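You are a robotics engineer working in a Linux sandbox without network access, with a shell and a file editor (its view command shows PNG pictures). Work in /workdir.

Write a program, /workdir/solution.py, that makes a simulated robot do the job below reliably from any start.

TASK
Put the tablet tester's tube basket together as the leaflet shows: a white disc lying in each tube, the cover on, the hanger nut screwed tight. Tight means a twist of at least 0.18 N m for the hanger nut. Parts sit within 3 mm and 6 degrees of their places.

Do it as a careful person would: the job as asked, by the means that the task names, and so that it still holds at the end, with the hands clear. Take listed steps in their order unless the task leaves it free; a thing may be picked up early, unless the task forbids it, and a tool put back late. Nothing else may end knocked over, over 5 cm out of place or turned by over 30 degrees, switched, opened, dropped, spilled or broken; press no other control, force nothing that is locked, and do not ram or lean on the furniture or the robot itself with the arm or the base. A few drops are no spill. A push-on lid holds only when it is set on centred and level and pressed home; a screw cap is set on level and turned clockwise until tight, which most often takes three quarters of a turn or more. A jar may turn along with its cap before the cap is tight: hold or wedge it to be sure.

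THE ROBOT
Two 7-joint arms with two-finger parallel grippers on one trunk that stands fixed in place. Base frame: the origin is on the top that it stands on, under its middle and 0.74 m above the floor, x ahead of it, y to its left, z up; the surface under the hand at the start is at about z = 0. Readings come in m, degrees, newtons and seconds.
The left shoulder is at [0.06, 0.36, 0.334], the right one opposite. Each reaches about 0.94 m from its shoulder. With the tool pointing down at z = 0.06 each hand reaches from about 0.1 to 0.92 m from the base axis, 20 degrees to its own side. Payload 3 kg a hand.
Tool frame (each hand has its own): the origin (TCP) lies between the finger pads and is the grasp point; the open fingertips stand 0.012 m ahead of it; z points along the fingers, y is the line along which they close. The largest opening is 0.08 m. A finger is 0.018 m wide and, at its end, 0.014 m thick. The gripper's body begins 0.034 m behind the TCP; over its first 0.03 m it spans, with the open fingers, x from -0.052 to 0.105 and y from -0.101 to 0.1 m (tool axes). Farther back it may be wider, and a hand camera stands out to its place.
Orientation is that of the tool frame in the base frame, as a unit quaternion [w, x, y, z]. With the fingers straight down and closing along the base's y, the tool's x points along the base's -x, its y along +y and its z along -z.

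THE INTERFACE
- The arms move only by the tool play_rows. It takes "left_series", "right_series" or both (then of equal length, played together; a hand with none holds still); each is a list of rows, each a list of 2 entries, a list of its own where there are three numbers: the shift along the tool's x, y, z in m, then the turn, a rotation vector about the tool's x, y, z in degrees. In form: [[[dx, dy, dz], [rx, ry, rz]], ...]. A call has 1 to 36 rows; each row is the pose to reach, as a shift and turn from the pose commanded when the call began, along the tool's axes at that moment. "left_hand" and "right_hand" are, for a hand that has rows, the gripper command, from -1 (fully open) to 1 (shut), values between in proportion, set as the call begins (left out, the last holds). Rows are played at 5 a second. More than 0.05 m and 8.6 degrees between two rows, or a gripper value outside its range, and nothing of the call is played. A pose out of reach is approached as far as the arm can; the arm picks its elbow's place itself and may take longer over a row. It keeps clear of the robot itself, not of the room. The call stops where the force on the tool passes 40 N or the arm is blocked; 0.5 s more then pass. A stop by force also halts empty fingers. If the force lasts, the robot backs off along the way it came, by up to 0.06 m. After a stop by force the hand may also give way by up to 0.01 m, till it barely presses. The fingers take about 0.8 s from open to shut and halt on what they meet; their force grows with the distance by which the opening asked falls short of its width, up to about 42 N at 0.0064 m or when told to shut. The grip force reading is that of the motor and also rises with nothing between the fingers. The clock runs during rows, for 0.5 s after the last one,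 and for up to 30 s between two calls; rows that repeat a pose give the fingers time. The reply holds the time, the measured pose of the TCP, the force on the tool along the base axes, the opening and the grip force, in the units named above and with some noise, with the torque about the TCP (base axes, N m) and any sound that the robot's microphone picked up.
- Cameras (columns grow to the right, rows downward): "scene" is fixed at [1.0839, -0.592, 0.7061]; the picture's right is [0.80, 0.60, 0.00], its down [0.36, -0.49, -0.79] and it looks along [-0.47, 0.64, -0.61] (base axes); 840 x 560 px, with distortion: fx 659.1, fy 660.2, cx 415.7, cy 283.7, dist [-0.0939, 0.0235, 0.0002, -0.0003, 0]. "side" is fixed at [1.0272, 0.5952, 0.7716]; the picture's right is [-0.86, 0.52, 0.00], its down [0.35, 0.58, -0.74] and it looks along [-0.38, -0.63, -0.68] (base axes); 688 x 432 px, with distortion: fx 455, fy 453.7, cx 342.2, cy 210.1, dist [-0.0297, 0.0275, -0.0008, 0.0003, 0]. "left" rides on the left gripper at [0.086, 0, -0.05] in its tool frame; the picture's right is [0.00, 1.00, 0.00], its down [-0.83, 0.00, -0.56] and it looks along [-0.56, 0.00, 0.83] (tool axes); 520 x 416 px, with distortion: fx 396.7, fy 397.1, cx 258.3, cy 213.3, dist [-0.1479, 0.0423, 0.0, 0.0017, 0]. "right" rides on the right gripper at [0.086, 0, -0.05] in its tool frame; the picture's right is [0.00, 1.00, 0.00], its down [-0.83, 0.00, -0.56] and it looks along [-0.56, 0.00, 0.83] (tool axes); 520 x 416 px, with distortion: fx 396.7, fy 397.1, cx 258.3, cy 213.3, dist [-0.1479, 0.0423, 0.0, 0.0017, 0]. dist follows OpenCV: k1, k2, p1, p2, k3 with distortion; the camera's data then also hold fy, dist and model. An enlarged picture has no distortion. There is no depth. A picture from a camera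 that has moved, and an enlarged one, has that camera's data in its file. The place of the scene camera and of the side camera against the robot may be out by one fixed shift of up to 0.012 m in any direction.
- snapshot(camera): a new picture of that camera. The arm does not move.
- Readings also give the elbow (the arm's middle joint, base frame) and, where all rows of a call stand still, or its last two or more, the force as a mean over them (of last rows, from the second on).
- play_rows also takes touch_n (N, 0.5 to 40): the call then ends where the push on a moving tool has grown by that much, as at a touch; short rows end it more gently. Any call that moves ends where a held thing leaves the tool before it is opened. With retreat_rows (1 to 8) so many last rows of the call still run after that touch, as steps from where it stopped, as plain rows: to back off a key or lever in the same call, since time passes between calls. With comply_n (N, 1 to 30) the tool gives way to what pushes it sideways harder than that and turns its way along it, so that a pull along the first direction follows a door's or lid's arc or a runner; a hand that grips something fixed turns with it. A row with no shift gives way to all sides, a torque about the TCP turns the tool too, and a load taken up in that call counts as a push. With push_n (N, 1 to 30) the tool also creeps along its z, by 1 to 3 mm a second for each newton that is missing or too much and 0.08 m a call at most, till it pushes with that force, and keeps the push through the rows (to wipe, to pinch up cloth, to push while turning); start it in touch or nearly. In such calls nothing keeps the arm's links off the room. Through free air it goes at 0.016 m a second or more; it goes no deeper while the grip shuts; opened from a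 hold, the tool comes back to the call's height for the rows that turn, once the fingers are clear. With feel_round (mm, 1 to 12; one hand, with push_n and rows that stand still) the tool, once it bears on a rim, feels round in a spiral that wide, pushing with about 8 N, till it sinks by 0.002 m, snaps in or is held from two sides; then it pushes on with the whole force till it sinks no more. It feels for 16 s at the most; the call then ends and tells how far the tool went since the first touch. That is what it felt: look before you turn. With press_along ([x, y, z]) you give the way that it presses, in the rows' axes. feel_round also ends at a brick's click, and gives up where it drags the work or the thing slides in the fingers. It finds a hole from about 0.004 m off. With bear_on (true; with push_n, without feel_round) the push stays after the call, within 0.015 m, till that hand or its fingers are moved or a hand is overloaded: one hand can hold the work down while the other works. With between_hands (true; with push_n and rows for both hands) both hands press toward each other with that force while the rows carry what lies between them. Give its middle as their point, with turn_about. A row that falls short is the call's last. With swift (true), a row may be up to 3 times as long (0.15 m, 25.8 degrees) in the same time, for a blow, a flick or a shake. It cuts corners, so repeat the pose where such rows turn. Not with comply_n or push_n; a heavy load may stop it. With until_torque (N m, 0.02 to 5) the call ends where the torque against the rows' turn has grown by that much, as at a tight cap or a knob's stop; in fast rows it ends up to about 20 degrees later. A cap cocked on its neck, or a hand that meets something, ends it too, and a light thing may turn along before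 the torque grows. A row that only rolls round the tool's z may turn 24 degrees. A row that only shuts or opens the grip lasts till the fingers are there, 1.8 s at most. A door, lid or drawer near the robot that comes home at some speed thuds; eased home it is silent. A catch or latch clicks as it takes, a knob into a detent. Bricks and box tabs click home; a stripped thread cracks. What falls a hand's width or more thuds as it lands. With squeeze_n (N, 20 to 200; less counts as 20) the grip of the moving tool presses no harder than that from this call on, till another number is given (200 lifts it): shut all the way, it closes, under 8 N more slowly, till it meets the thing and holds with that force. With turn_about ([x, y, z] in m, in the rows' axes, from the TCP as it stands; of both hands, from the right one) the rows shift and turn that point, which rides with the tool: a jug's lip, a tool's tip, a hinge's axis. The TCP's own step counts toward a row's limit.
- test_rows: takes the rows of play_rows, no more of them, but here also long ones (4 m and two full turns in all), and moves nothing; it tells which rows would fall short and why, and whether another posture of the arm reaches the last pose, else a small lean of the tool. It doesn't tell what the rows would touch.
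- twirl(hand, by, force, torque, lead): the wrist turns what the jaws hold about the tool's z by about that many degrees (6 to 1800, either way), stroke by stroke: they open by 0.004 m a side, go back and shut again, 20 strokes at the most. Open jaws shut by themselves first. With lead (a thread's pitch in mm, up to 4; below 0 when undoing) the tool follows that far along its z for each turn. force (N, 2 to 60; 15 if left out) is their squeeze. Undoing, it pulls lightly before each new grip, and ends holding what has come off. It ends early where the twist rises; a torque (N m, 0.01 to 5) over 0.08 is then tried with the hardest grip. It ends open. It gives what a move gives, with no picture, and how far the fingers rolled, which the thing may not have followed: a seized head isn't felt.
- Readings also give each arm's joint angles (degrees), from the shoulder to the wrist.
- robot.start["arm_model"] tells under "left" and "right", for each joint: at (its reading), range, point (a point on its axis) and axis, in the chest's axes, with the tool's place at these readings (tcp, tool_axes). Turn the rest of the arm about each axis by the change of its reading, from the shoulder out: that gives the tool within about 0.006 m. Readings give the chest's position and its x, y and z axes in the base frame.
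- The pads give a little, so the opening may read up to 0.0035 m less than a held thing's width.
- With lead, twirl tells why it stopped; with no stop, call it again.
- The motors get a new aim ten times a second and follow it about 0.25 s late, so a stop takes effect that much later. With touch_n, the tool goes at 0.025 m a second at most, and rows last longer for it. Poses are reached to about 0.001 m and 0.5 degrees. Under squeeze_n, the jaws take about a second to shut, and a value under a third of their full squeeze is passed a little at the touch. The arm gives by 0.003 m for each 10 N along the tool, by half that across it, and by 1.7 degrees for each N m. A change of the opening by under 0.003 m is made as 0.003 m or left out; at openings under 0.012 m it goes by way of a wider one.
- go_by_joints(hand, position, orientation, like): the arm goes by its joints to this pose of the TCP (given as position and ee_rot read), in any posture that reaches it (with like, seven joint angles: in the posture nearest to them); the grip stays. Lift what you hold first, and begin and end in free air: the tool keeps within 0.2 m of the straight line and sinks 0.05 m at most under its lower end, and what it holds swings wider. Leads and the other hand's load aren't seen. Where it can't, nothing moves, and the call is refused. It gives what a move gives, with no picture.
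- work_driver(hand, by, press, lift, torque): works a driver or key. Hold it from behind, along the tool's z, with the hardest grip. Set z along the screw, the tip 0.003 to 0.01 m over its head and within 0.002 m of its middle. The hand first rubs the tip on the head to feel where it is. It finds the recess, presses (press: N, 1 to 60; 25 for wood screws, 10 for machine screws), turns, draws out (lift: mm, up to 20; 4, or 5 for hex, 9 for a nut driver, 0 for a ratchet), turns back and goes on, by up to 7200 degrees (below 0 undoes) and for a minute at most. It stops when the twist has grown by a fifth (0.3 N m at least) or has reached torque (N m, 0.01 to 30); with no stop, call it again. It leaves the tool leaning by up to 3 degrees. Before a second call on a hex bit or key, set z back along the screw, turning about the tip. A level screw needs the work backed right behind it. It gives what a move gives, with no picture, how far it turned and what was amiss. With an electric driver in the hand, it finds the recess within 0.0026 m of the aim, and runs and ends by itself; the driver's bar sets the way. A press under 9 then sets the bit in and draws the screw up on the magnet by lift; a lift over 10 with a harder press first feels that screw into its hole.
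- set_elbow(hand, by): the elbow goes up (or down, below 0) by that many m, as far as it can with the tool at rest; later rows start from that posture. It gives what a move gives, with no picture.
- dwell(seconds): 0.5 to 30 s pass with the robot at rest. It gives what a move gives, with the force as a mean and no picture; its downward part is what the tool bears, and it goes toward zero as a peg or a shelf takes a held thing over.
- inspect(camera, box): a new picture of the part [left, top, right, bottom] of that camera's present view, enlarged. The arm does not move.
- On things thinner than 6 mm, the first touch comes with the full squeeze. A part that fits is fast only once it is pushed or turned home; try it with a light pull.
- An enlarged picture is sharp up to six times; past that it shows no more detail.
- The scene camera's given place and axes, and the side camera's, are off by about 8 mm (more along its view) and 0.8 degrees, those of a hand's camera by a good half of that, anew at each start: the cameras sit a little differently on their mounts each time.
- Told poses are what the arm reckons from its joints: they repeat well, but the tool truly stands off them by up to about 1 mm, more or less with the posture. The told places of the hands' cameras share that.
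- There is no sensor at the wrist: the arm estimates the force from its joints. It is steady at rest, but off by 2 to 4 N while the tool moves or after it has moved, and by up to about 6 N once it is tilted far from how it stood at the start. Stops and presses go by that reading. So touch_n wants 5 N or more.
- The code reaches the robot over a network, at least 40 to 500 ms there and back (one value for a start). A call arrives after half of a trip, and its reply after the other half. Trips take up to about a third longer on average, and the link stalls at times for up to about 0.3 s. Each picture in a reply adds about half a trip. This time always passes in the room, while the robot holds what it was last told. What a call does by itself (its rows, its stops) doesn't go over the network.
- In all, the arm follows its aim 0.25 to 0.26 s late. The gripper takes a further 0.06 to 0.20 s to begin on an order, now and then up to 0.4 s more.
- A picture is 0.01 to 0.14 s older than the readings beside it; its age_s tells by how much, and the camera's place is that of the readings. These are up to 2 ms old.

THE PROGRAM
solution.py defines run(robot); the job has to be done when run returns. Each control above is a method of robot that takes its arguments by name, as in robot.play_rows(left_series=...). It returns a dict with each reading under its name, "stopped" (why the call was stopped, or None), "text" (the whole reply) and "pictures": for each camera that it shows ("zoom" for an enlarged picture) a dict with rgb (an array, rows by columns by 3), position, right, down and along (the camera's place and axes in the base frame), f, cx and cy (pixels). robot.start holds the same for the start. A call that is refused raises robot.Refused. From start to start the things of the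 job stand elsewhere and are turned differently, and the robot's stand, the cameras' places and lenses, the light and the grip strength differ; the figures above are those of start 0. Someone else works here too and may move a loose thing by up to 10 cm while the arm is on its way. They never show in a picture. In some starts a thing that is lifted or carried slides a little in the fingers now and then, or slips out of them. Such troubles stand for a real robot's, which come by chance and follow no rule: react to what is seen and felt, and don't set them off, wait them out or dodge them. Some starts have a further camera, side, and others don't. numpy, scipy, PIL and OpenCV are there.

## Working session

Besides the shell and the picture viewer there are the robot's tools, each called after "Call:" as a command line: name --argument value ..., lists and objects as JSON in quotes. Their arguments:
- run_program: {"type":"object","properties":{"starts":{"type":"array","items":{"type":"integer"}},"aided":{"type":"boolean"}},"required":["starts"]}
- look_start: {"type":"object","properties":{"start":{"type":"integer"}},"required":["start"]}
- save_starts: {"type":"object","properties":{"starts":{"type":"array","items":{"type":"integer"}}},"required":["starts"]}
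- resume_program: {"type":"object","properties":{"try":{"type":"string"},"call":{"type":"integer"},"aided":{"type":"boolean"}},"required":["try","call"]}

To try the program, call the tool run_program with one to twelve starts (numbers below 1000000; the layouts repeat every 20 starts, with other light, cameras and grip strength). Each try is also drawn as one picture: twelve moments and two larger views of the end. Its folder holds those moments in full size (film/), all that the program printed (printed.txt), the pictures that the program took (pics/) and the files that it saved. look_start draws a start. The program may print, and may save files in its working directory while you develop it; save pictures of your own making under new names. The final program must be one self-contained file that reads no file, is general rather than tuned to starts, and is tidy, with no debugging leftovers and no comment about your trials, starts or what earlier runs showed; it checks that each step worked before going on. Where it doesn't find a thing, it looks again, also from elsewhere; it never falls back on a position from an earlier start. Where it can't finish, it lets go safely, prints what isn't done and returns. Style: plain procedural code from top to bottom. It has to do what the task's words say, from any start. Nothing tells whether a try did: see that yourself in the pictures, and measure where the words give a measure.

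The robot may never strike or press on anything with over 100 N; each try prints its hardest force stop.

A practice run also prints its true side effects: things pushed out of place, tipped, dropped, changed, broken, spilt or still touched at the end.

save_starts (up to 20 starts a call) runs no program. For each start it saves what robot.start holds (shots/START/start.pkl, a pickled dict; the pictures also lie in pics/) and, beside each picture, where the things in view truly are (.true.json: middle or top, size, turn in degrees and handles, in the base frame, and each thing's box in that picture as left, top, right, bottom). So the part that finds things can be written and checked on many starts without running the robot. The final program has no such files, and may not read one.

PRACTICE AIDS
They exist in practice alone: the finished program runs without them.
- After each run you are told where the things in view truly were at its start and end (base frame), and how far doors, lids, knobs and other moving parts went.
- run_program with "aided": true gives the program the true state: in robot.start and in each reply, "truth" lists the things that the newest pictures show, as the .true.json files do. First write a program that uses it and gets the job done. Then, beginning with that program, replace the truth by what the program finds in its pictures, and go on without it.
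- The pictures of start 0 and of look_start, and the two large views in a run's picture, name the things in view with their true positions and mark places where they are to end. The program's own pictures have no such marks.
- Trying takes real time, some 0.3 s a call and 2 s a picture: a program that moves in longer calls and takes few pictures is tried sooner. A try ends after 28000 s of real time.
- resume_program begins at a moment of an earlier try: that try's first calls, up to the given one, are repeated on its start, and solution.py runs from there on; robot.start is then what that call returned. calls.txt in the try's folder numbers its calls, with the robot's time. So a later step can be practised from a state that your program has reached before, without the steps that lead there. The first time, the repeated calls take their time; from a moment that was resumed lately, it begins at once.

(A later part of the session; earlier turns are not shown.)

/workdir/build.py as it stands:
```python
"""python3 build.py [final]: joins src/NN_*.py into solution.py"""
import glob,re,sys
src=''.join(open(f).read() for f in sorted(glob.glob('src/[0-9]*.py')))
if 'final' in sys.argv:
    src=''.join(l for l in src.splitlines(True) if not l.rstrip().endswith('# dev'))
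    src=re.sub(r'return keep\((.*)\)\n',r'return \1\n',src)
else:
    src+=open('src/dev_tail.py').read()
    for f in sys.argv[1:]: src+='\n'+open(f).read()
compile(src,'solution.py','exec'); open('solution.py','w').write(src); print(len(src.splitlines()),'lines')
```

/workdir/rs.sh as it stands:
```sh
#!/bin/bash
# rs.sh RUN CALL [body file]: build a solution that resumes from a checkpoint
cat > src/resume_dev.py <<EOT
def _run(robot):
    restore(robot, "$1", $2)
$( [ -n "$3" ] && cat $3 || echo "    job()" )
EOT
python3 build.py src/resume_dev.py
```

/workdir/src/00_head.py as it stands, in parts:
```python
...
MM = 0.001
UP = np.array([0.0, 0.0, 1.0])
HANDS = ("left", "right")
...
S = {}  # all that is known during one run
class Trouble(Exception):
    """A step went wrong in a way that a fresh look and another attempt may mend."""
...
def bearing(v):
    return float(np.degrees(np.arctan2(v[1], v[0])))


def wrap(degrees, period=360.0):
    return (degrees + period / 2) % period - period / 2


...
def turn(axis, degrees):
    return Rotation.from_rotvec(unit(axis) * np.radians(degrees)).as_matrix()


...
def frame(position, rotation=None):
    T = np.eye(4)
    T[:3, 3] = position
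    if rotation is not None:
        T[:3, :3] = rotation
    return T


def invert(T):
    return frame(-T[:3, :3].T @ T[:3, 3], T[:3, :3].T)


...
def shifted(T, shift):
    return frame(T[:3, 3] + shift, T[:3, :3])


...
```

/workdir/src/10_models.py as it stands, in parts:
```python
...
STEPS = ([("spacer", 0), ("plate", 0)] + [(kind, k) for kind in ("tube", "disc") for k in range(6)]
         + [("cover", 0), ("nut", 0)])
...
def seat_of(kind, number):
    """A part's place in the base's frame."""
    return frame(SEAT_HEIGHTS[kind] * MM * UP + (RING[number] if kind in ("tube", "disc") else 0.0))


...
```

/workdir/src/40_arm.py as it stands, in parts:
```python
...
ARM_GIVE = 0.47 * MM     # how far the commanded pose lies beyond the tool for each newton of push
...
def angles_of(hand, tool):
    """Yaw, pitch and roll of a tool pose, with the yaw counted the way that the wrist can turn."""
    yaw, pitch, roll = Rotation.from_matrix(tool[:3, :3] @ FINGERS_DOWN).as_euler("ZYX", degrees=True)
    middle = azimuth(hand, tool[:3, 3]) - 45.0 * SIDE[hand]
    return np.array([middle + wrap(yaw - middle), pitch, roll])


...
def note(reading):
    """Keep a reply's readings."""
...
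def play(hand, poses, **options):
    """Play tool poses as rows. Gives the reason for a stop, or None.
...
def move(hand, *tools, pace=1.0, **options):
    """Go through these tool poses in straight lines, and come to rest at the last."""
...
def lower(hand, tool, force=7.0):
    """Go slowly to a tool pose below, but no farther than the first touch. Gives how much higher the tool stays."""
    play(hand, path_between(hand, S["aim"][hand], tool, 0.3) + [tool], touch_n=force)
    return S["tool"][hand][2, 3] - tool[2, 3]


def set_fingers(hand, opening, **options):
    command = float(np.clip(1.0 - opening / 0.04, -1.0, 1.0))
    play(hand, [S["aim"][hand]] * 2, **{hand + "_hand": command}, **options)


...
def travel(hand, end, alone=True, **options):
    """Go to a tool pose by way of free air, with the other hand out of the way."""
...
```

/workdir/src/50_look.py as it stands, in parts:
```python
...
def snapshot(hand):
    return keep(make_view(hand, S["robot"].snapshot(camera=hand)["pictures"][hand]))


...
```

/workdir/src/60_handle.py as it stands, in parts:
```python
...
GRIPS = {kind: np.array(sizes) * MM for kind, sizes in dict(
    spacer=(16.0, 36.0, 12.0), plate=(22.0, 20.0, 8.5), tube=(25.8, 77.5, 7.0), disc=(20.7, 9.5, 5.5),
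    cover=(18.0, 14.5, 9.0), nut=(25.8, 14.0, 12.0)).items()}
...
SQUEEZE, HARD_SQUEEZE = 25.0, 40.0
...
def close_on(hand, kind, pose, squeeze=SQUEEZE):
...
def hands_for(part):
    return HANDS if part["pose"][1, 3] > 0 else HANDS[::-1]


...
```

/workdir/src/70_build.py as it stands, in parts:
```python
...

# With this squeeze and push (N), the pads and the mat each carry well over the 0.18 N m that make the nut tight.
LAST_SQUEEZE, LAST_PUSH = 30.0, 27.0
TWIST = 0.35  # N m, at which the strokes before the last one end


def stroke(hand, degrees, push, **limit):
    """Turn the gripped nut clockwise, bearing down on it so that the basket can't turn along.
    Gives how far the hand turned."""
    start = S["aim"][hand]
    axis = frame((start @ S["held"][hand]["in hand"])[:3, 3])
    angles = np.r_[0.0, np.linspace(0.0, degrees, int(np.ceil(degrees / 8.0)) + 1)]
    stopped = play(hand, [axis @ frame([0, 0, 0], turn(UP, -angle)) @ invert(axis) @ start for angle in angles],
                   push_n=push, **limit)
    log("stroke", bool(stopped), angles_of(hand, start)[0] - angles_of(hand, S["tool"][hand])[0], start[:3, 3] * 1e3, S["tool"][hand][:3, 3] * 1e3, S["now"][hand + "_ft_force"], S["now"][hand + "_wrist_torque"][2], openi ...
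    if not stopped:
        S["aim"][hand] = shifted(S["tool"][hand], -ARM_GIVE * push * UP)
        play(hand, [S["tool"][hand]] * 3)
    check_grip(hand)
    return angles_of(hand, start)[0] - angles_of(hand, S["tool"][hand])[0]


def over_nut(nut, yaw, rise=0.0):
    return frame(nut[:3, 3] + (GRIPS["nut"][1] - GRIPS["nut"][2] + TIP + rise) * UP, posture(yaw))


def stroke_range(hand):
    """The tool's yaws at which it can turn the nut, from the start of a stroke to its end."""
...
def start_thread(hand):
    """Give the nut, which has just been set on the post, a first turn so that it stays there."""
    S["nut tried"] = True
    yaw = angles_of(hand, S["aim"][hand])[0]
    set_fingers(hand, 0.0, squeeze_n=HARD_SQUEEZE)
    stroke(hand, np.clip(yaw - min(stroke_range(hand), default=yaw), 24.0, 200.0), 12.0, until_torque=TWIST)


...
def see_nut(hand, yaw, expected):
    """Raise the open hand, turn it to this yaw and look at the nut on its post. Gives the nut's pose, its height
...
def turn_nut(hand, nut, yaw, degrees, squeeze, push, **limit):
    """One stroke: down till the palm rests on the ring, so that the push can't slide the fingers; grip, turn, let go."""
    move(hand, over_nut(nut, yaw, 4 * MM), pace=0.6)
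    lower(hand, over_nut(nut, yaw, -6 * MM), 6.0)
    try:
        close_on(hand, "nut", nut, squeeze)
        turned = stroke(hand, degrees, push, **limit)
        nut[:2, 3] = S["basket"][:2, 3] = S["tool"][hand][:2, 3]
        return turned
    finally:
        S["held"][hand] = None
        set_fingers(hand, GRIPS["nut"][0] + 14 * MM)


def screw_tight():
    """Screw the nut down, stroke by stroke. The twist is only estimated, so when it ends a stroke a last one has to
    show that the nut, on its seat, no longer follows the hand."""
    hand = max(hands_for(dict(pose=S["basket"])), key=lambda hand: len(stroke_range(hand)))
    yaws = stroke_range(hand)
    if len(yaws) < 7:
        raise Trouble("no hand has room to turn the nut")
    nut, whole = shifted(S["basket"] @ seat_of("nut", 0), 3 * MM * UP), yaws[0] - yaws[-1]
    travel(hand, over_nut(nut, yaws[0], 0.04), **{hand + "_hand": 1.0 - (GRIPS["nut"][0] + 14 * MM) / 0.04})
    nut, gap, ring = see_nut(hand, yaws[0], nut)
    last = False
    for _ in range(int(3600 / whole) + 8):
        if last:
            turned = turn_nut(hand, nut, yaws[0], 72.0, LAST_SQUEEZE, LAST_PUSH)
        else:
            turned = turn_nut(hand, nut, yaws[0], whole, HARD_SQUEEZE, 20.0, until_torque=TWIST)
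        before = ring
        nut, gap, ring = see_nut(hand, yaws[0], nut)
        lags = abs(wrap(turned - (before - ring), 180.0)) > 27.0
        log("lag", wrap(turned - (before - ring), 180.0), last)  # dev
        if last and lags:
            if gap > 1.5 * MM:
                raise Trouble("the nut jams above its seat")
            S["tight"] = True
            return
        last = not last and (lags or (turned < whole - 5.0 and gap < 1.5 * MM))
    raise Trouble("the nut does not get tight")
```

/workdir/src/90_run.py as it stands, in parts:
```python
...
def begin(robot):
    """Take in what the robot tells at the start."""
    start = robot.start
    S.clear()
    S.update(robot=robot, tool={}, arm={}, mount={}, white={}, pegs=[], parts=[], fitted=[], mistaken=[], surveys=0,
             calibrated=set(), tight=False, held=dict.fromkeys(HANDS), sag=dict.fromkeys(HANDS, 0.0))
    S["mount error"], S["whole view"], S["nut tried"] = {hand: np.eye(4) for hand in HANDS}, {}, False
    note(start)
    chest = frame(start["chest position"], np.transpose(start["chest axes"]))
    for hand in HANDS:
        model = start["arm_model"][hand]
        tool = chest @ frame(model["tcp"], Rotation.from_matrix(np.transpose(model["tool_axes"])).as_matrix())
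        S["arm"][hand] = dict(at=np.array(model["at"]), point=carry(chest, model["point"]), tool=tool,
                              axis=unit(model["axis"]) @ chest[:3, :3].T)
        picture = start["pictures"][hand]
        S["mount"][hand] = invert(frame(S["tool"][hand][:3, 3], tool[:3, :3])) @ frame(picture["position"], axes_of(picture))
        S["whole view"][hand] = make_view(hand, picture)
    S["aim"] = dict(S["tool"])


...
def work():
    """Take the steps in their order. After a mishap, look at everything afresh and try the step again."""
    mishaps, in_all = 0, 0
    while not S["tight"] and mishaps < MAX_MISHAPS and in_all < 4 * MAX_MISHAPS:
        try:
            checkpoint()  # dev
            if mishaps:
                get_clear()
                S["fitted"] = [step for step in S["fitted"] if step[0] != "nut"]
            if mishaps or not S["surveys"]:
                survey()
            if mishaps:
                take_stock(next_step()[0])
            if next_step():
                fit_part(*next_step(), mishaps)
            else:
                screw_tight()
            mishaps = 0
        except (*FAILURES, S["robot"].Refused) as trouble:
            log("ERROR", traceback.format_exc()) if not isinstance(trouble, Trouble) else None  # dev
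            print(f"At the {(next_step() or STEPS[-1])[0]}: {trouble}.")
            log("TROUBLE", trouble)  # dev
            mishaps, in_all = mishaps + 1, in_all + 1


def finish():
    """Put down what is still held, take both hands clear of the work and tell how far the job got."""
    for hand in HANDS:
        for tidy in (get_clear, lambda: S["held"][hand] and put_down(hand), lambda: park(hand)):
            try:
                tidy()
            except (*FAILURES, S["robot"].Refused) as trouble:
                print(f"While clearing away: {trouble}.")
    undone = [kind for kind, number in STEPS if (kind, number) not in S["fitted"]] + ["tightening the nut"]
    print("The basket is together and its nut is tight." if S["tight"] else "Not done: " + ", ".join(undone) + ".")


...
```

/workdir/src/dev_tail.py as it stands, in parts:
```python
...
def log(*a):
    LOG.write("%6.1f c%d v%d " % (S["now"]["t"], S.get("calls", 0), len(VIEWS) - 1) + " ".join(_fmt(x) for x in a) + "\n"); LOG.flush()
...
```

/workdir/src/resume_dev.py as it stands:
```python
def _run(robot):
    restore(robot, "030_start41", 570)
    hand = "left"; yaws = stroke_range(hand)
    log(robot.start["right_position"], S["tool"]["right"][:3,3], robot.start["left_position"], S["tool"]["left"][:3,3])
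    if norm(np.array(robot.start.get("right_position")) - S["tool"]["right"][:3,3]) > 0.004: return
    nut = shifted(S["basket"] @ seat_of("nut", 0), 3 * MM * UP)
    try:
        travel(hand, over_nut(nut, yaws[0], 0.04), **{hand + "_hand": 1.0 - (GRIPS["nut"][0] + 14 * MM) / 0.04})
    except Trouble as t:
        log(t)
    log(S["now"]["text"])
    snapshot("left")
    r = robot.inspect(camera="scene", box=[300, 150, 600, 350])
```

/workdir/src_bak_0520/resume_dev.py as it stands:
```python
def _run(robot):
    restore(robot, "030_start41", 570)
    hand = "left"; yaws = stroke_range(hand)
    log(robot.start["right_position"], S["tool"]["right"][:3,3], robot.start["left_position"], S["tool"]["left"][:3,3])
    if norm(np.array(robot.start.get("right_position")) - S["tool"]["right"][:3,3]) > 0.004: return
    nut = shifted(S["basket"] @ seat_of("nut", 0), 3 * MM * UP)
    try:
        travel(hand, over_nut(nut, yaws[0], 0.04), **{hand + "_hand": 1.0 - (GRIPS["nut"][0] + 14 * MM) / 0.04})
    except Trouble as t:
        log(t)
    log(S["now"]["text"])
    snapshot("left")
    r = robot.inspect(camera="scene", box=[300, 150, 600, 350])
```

```bash
cd /workdir && cat > src/b2.txt <<'EOF'
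    note(robot.dwell(seconds=0.5)); S["aim"] = dict(S["tool"])
    hand = min(HANDS, key=lambda h: abs(S["tool"][h][1, 3]))
    S["basket"] = frame([0.56745, -0.01705, S["basket"][2, 3]], turn(UP, 93.91))
    yaws = stroke_range(hand)
    nut = S["basket"] @ seat_of("nut", 0)
    def tq(tag, n=8):
        a = np.array([note(robot.dwell(seconds=0.5))[hand + "_wrist_torque"][2] for _ in range(n)])
        robot.snapshot(camera=hand)
        tr = [(t["name"][-4:], t["yaw"]) for t in S.get("dev truth") or [] if t["name"][-3:] in ("ase", "nut")]
        print(tag, "yaw %.1f" % angles_of(hand, S["tool"][hand])[0], "fz %.1f" % S["now"][hand + "_ft_force"][2], "tq mean %.2f sd %.2f first %.2f last %.2f" % (a.mean(), a.std(), a[0], a[-1]), tr)
    for rep, (squeeze, push) in enumerate(((30.0, 27.0), (30.0, 27.0))):
        nut, gap, ring = see_nut(hand, yaws[0], nut)
        print("ring %.1f base %.1f" % (ring % 180, bearing(S["basket"][:3, 0])))
        move(hand, over_nut(nut, yaws[0], 4 * MM), pace=0.6)
        lower(hand, over_nut(nut, yaws[0], -6 * MM), 6.0)
        tq("open")
        close_on(hand, "nut", nut, squeeze)
        tq("closed")
        axis = frame((S["aim"][hand] @ S["held"][hand]["in hand"])[:3, 3])
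        for step in ([6, 6, 6, 6, 6, 6, 12, 24] if rep == 0 else [72]):
            start = S["aim"][hand]
            angles = np.r_[0.0, np.linspace(0.0, step, int(np.ceil(step / 8.0)) + 1)]
            play(hand, [axis @ frame([0, 0, 0], turn(UP, -a)) @ invert(axis) @ start for a in angles], push_n=push)
            S["aim"][hand] = shifted(S["tool"][hand], -ARM_GIVE * push * UP)
            tq("step %d" % step)
        S["held"][hand] = None
        set_fingers(hand, 0.04)
        tq("opened, still pushing")
        play(hand, [S["tool"][hand]] * 3)
        tq("released")
        nut[:2, 3] = S["basket"][:2, 3] = S["tool"][hand][:2, 3]
    nut, gap, ring = see_nut(hand, yaws[0], nut)
    print("ring %.1f base %.1f" % (ring % 180, bearing(S["basket"][:3, 0])))
EOF
./rs.sh 036_start80 567 src/b2.txt
```

```text
2282 lines
```

Call:
resume_program --try "036_start80" --call 661 --aided true

```text
start 80: the program ran to its end; ended at 1728 s after 186 calls; force stops 0; side effects: none; picture: runs/037_start80/film.png
truly, at the start (base frame, m): basket base middle [0.566, -0.021, 0.063], turned 91.0 degrees; basket spacer middle [0.582, -0.109, 0.027], turned -110.0 degrees; basket guide plate middle [0.716, 0.104, 0.019], turned -139.0 degrees; basket tube middle [0.396, -0.332, 0.012], turned -89.0 degrees; basket disc middle [0.635, 0.369, 0.01], turned 1.0 degrees; basket tube middle [0.639, -0.19, 0.048], turned -39.0 degrees; basket disc middle [0.704, -0.039, 0.014], turned -147.0 degrees; basket tube middle [0.457, -0.206, 0.048], turned 75.0 degrees; basket disc middle [0.651, 0.288, 0.014], turned -35.0 degrees; basket tube middle [0.607, -0.322, 0.048], turned 50.0 degrees; basket disc middle [0.563, 0.208, 0.014], turned 15.0 degrees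; basket tube middle [0.721, -0.273, 0.048], turned 7.0 degrees; basket disc middle [0.71, 0.226, 0.014], turned 56.0 degrees; basket tube middle [0.708, -0.155, 0.048], turned 109.0 degrees; basket disc middle [0.464, 0.247, 0.014], turned -143.0 degrees; basket cover middle [0.524, 0.1, 0.016], turned 86.0 degrees
truly, at the end (base frame, m): basket base middle [0.568, -0.01, 0.063], turned 80.0 degrees; basket spacer middle [0.568, -0.009, 0.04], turned -120.0 degrees; basket guide plate middle [0.568, -0.01, 0.068], turned -160.0 degrees; basket tube middle [0.597, 0.001, 0.054], turned -76.0 degrees; basket disc middle [0.597, 0.001, 0.02], turned -50.0 degrees; basket tube middle [0.544, 0.01, 0.054], turned -40.0 degrees; basket disc middle [0.592, -0.03, 0.02], turned -155.0 degrees; basket tube middle [0.539, -0.02, 0.054], turned 94.0 degrees; basket disc middle [0.545, 0.01, 0.02], turned -64.0 degrees; basket tube middle [0.573, 0.021, 0.054], turned 48.0 degrees; basket disc middle [0.563, -0.041, 0.02], turned -11.0 degrees; basket tube middle [0.592, -0.03, 0.054], turned -78.0 degrees; basket disc middle [0.539, -0.02, 0.02], turned 46.0 degrees; basket tube middle [0.563, -0.041, 0.054], turned -143.0 degrees; basket disc middle [0.573, 0.021, 0.02], turned 177.0 degrees; basket cover middle [0.568, -0.01, 0.1], turned 72.0 degrees
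ring 158.1 base 93.9
open yaw 187.2 fz 1.8 tq mean 0.03 sd 0.01 first 0.03 last 0.03 [('base', 94.0)]
closed yaw 187.2 fz 1.6 tq mean 0.03 sd 0.01 first 0.03 last 0.03 [('base', 94.0)]
step 6 yaw 181.1 fz 23.6 tq mean -0.02 sd 0.03 first 0.05 last -0.04 [('base', 94.0)]
step 6 yaw 175.3 fz 27.4 tq mean 0.08 sd 0.02 first 0.12 last 0.07 [('base', 94.0)]
step 6 yaw 169.3 fz 25.5 tq mean 0.05 sd 0.04 first 0.15 last 0.00 [('base', 93.0)]
step 6 yaw 163.2 fz 29.6 tq mean 0.05 sd 0.05 first 0.15 last -0.01 [('base', 93.0)]
step 6 yaw 157.4 fz 23.7 tq mean 0.05 sd 0.06 first 0.18 last 0.00 [('base', 92.0)]
step 6 yaw 151.3 fz 28.5 tq mean 0.03 sd 0.06 first 0.16 last -0.02 [('base', 92.0)]
step 12 yaw 139.4 fz 28.6 tq mean 0.08 sd 0.05 first 0.18 last 0.02 [('base', 91.0)]
step 24 yaw 115.5 fz 28.6 tq mean 0.15 sd 0.05 first 0.26 last 0.09 [('base', 91.0)]
opened, still pushing yaw 115.5 fz 1.9 tq mean 0.07 sd 0.01 first 0.07 last 0.07 [('base', 91.0)]
released yaw 115.5 fz 1.7 tq mean 0.06 sd 0.01 first 0.05 last 0.06 [('base', 91.0)]
ring 140.4 base 90.6
open yaw 187.3 fz 1.2 tq mean 0.09 sd 0.01 first 0.08 last 0.09 [('base', 91.0)]
closed yaw 187.3 fz 1.4 tq mean 0.07 sd 0.01 first 0.07 last 0.06 [('base', 91.0)]
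step 72 yaw 115.2 fz 28.5 tq mean 0.02 sd 0.03 first 0.08 last -0.01 [('base', 80.0)]
opened, still pushing yaw 115.2 fz 1.1 tq mean -0.07 sd 0.00 first -0.08 last -0.07 [('base', 80.0)]
released yaw 115.2 fz 1.2 tq mean -0.07 sd 0.00 first -0.07 last -0.07 [('base', 80.0)]
ring 140.3 base 80.2
```

```bash
cd /workdir && python3 - <<'EOF'
p='src/70_build.py'; s=open(p).read()
def rep(a,b):
    global s
    assert s.count(a)==1,a
    s=s.replace(a,b)
rep('''# With this squeeze and push (N), the pads and the mat each carry well over the 0.18 N m that make the nut tight.
LAST_SQUEEZE, LAST_PUSH = 30.0, 27.0
TWIST = 0.35  # N m, at which the strokes before the last one end
''','''TIGHT = 0.18                                             # N m
SEATED = 0.35                                            # N m, at which a stroke that runs the nut down ends
LAST_GRIPS = ((30.0, 27.0), (40.0, 29.0), (40.0, 30.0))  # the squeeze and the push (N) of the strokes that tighten it


def twist_on(hand):
    return float(S["now"][hand + "_wrist_torque"][2])
''')
rep('''    Gives how far the hand turned."""
    start = S["aim"][hand]''','''    Gives how far the hand turned, and the twist that was read at the end."""
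    start = S["aim"][hand]''')
rep('''    if not stopped:
        S["aim"][hand] = shifted(S["tool"][hand], -ARM_GIVE * push * UP)''','''    twist = twist_on(hand)
    if not stopped:
        S["aim"][hand] = shifted(S["tool"][hand], -ARM_GIVE * push * UP)''')
rep('''    return angles_of(hand, start)[0] - angles_of(hand, S["tool"][hand])[0]
''','''    return angles_of(hand, start)[0] - angles_of(hand, S["tool"][hand])[0], twist
''')
s=s.replace('until_torque=TWIST','until_torque=SEATED')
rep('''    """One stroke: down till the palm rests on the ring, so that the push can't slide the fingers; grip, turn, let go."""''',
'''    """One stroke: down till the palm rests on the ring, so that the push can't slide the fingers; grip, turn, let go.
    Gives how far the hand turned and the twist at the end. The twist's zero drifts while the arm moves, so it is
    read when the fingers have opened."""''')
rep('''        turned = stroke(hand, degrees, push, **limit)
        nut[:2, 3] = S["basket"][:2, 3] = S["tool"][hand][:2, 3]
        return turned
    finally:
        S["held"][hand] = None
        set_fingers(hand, GRIPS["nut"][0] + 14 * MM)
''','''        turned, twist = stroke(hand, degrees, push, **limit)
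        nut[:2, 3] = S["basket"][:2, 3] = S["tool"][hand][:2, 3]
    finally:
        S["held"][hand] = None
        set_fingers(hand, GRIPS["nut"][0] + 14 * MM)
    return turned, twist - twist_on(hand)
''')
a=s.index('def screw_tight():')
s=s[:a]+'''def screw_tight():
    """Screw the nut down, stroke by stroke, till it is on its seat and no longer follows the hand. Gives the twist that
    it then stands; a harder grip is tried while that is too little."""
    hand = max(hands_for(dict(pose=S["basket"])), key=lambda hand: len(stroke_range(hand)))
    yaws = stroke_range(hand)
    if len(yaws) < 7:
        raise Trouble("no hand has room to turn the nut")
    nut, whole = shifted(S["basket"] @ seat_of("nut", 0), 3 * MM * UP), yaws[0] - yaws[-1]
    travel(hand, over_nut(nut, yaws[0], 0.04), **{hand + "_hand": 1.0 - (GRIPS["nut"][0] + 14 * MM) / 0.04})
    nut, gap, ring = see_nut(hand, yaws[0], nut)
    last, twists = False, []
    for _ in range(int(3600 / whole) + 10):
        if last:
            turned, twist = turn_nut(hand, nut, yaws[0], 72.0, *LAST_GRIPS[len(twists)])
        else:
            turned, twist = turn_nut(hand, nut, yaws[0], whole, HARD_SQUEEZE, 20.0, until_torque=SEATED)
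        before = ring
        nut, gap, ring = see_nut(hand, yaws[0], nut)
        lags = abs(wrap(turned - (before - ring), 180.0)) > 27.0
        log("lag", wrap(turned - (before - ring), 180.0), last, "twist", twist)  # dev
        if last and lags:
            if gap > 1.5 * MM:
                raise Trouble("the nut jams above its seat")
            twists.append(twist)
            if twist > TIGHT + 0.03 or len(twists) == len(LAST_GRIPS):
                return max(twists)
        last = lags or (twist > TIGHT / 2 if last else turned < whole - 5.0 and gap < 1.5 * MM)
    raise Trouble("the nut does not get tight")
'''
open(p,'w').write(s)
p='src/90_run.py'; s=open(p).read()
rep('calibrated=set(), tight=False,','calibrated=set(), twist=None,')
rep('while not S["tight"] and','while S["twist"] is None and')
rep('''                screw_tight()
''','''                S["twist"] = screw_tight()
''')
rep('''    undone = [kind for kind, number in STEPS if (kind, number) not in S["fitted"]] + ["tightening the nut"]
    print("The basket is together and its nut is tight." if S["tight"] else "Not done: " + ", ".join(undone) + ".")
''','''    if S["twist"] is None:
        undone = [kind for kind, number in STEPS if (kind, number) not in S["fitted"]]
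        print("Not done: " + ", ".join(undone + ["tightening the nut"]) + ".")
    elif S["twist"] < TIGHT:
        print(f"Not done: the basket is together, but the twist on its nut reached only {S['twist']:.2f} N m.")
    else:
        print(f"The basket is together and its nut is tight, at {S['twist']:.2f} N m.")
''')
open(p,'w').write(s)
EOF
grep -n '"tight"\|nut tried' src/*.py dry.py | head; python3 build.py
```

```text
src/40_arm.py:100:        middle = (13 * MM, 149 * MM) if S["nut tried"] else (11 * MM if has("plate") else 8 * MM, 109 * MM)
src/70_build.py:295:    S["nut tried"] = True
src/90_run.py:17:    S["mount error"], S["whole view"], S["nut tried"] = {hand: np.eye(4) for hand in HANDS}, {}, False
2259 lines
```

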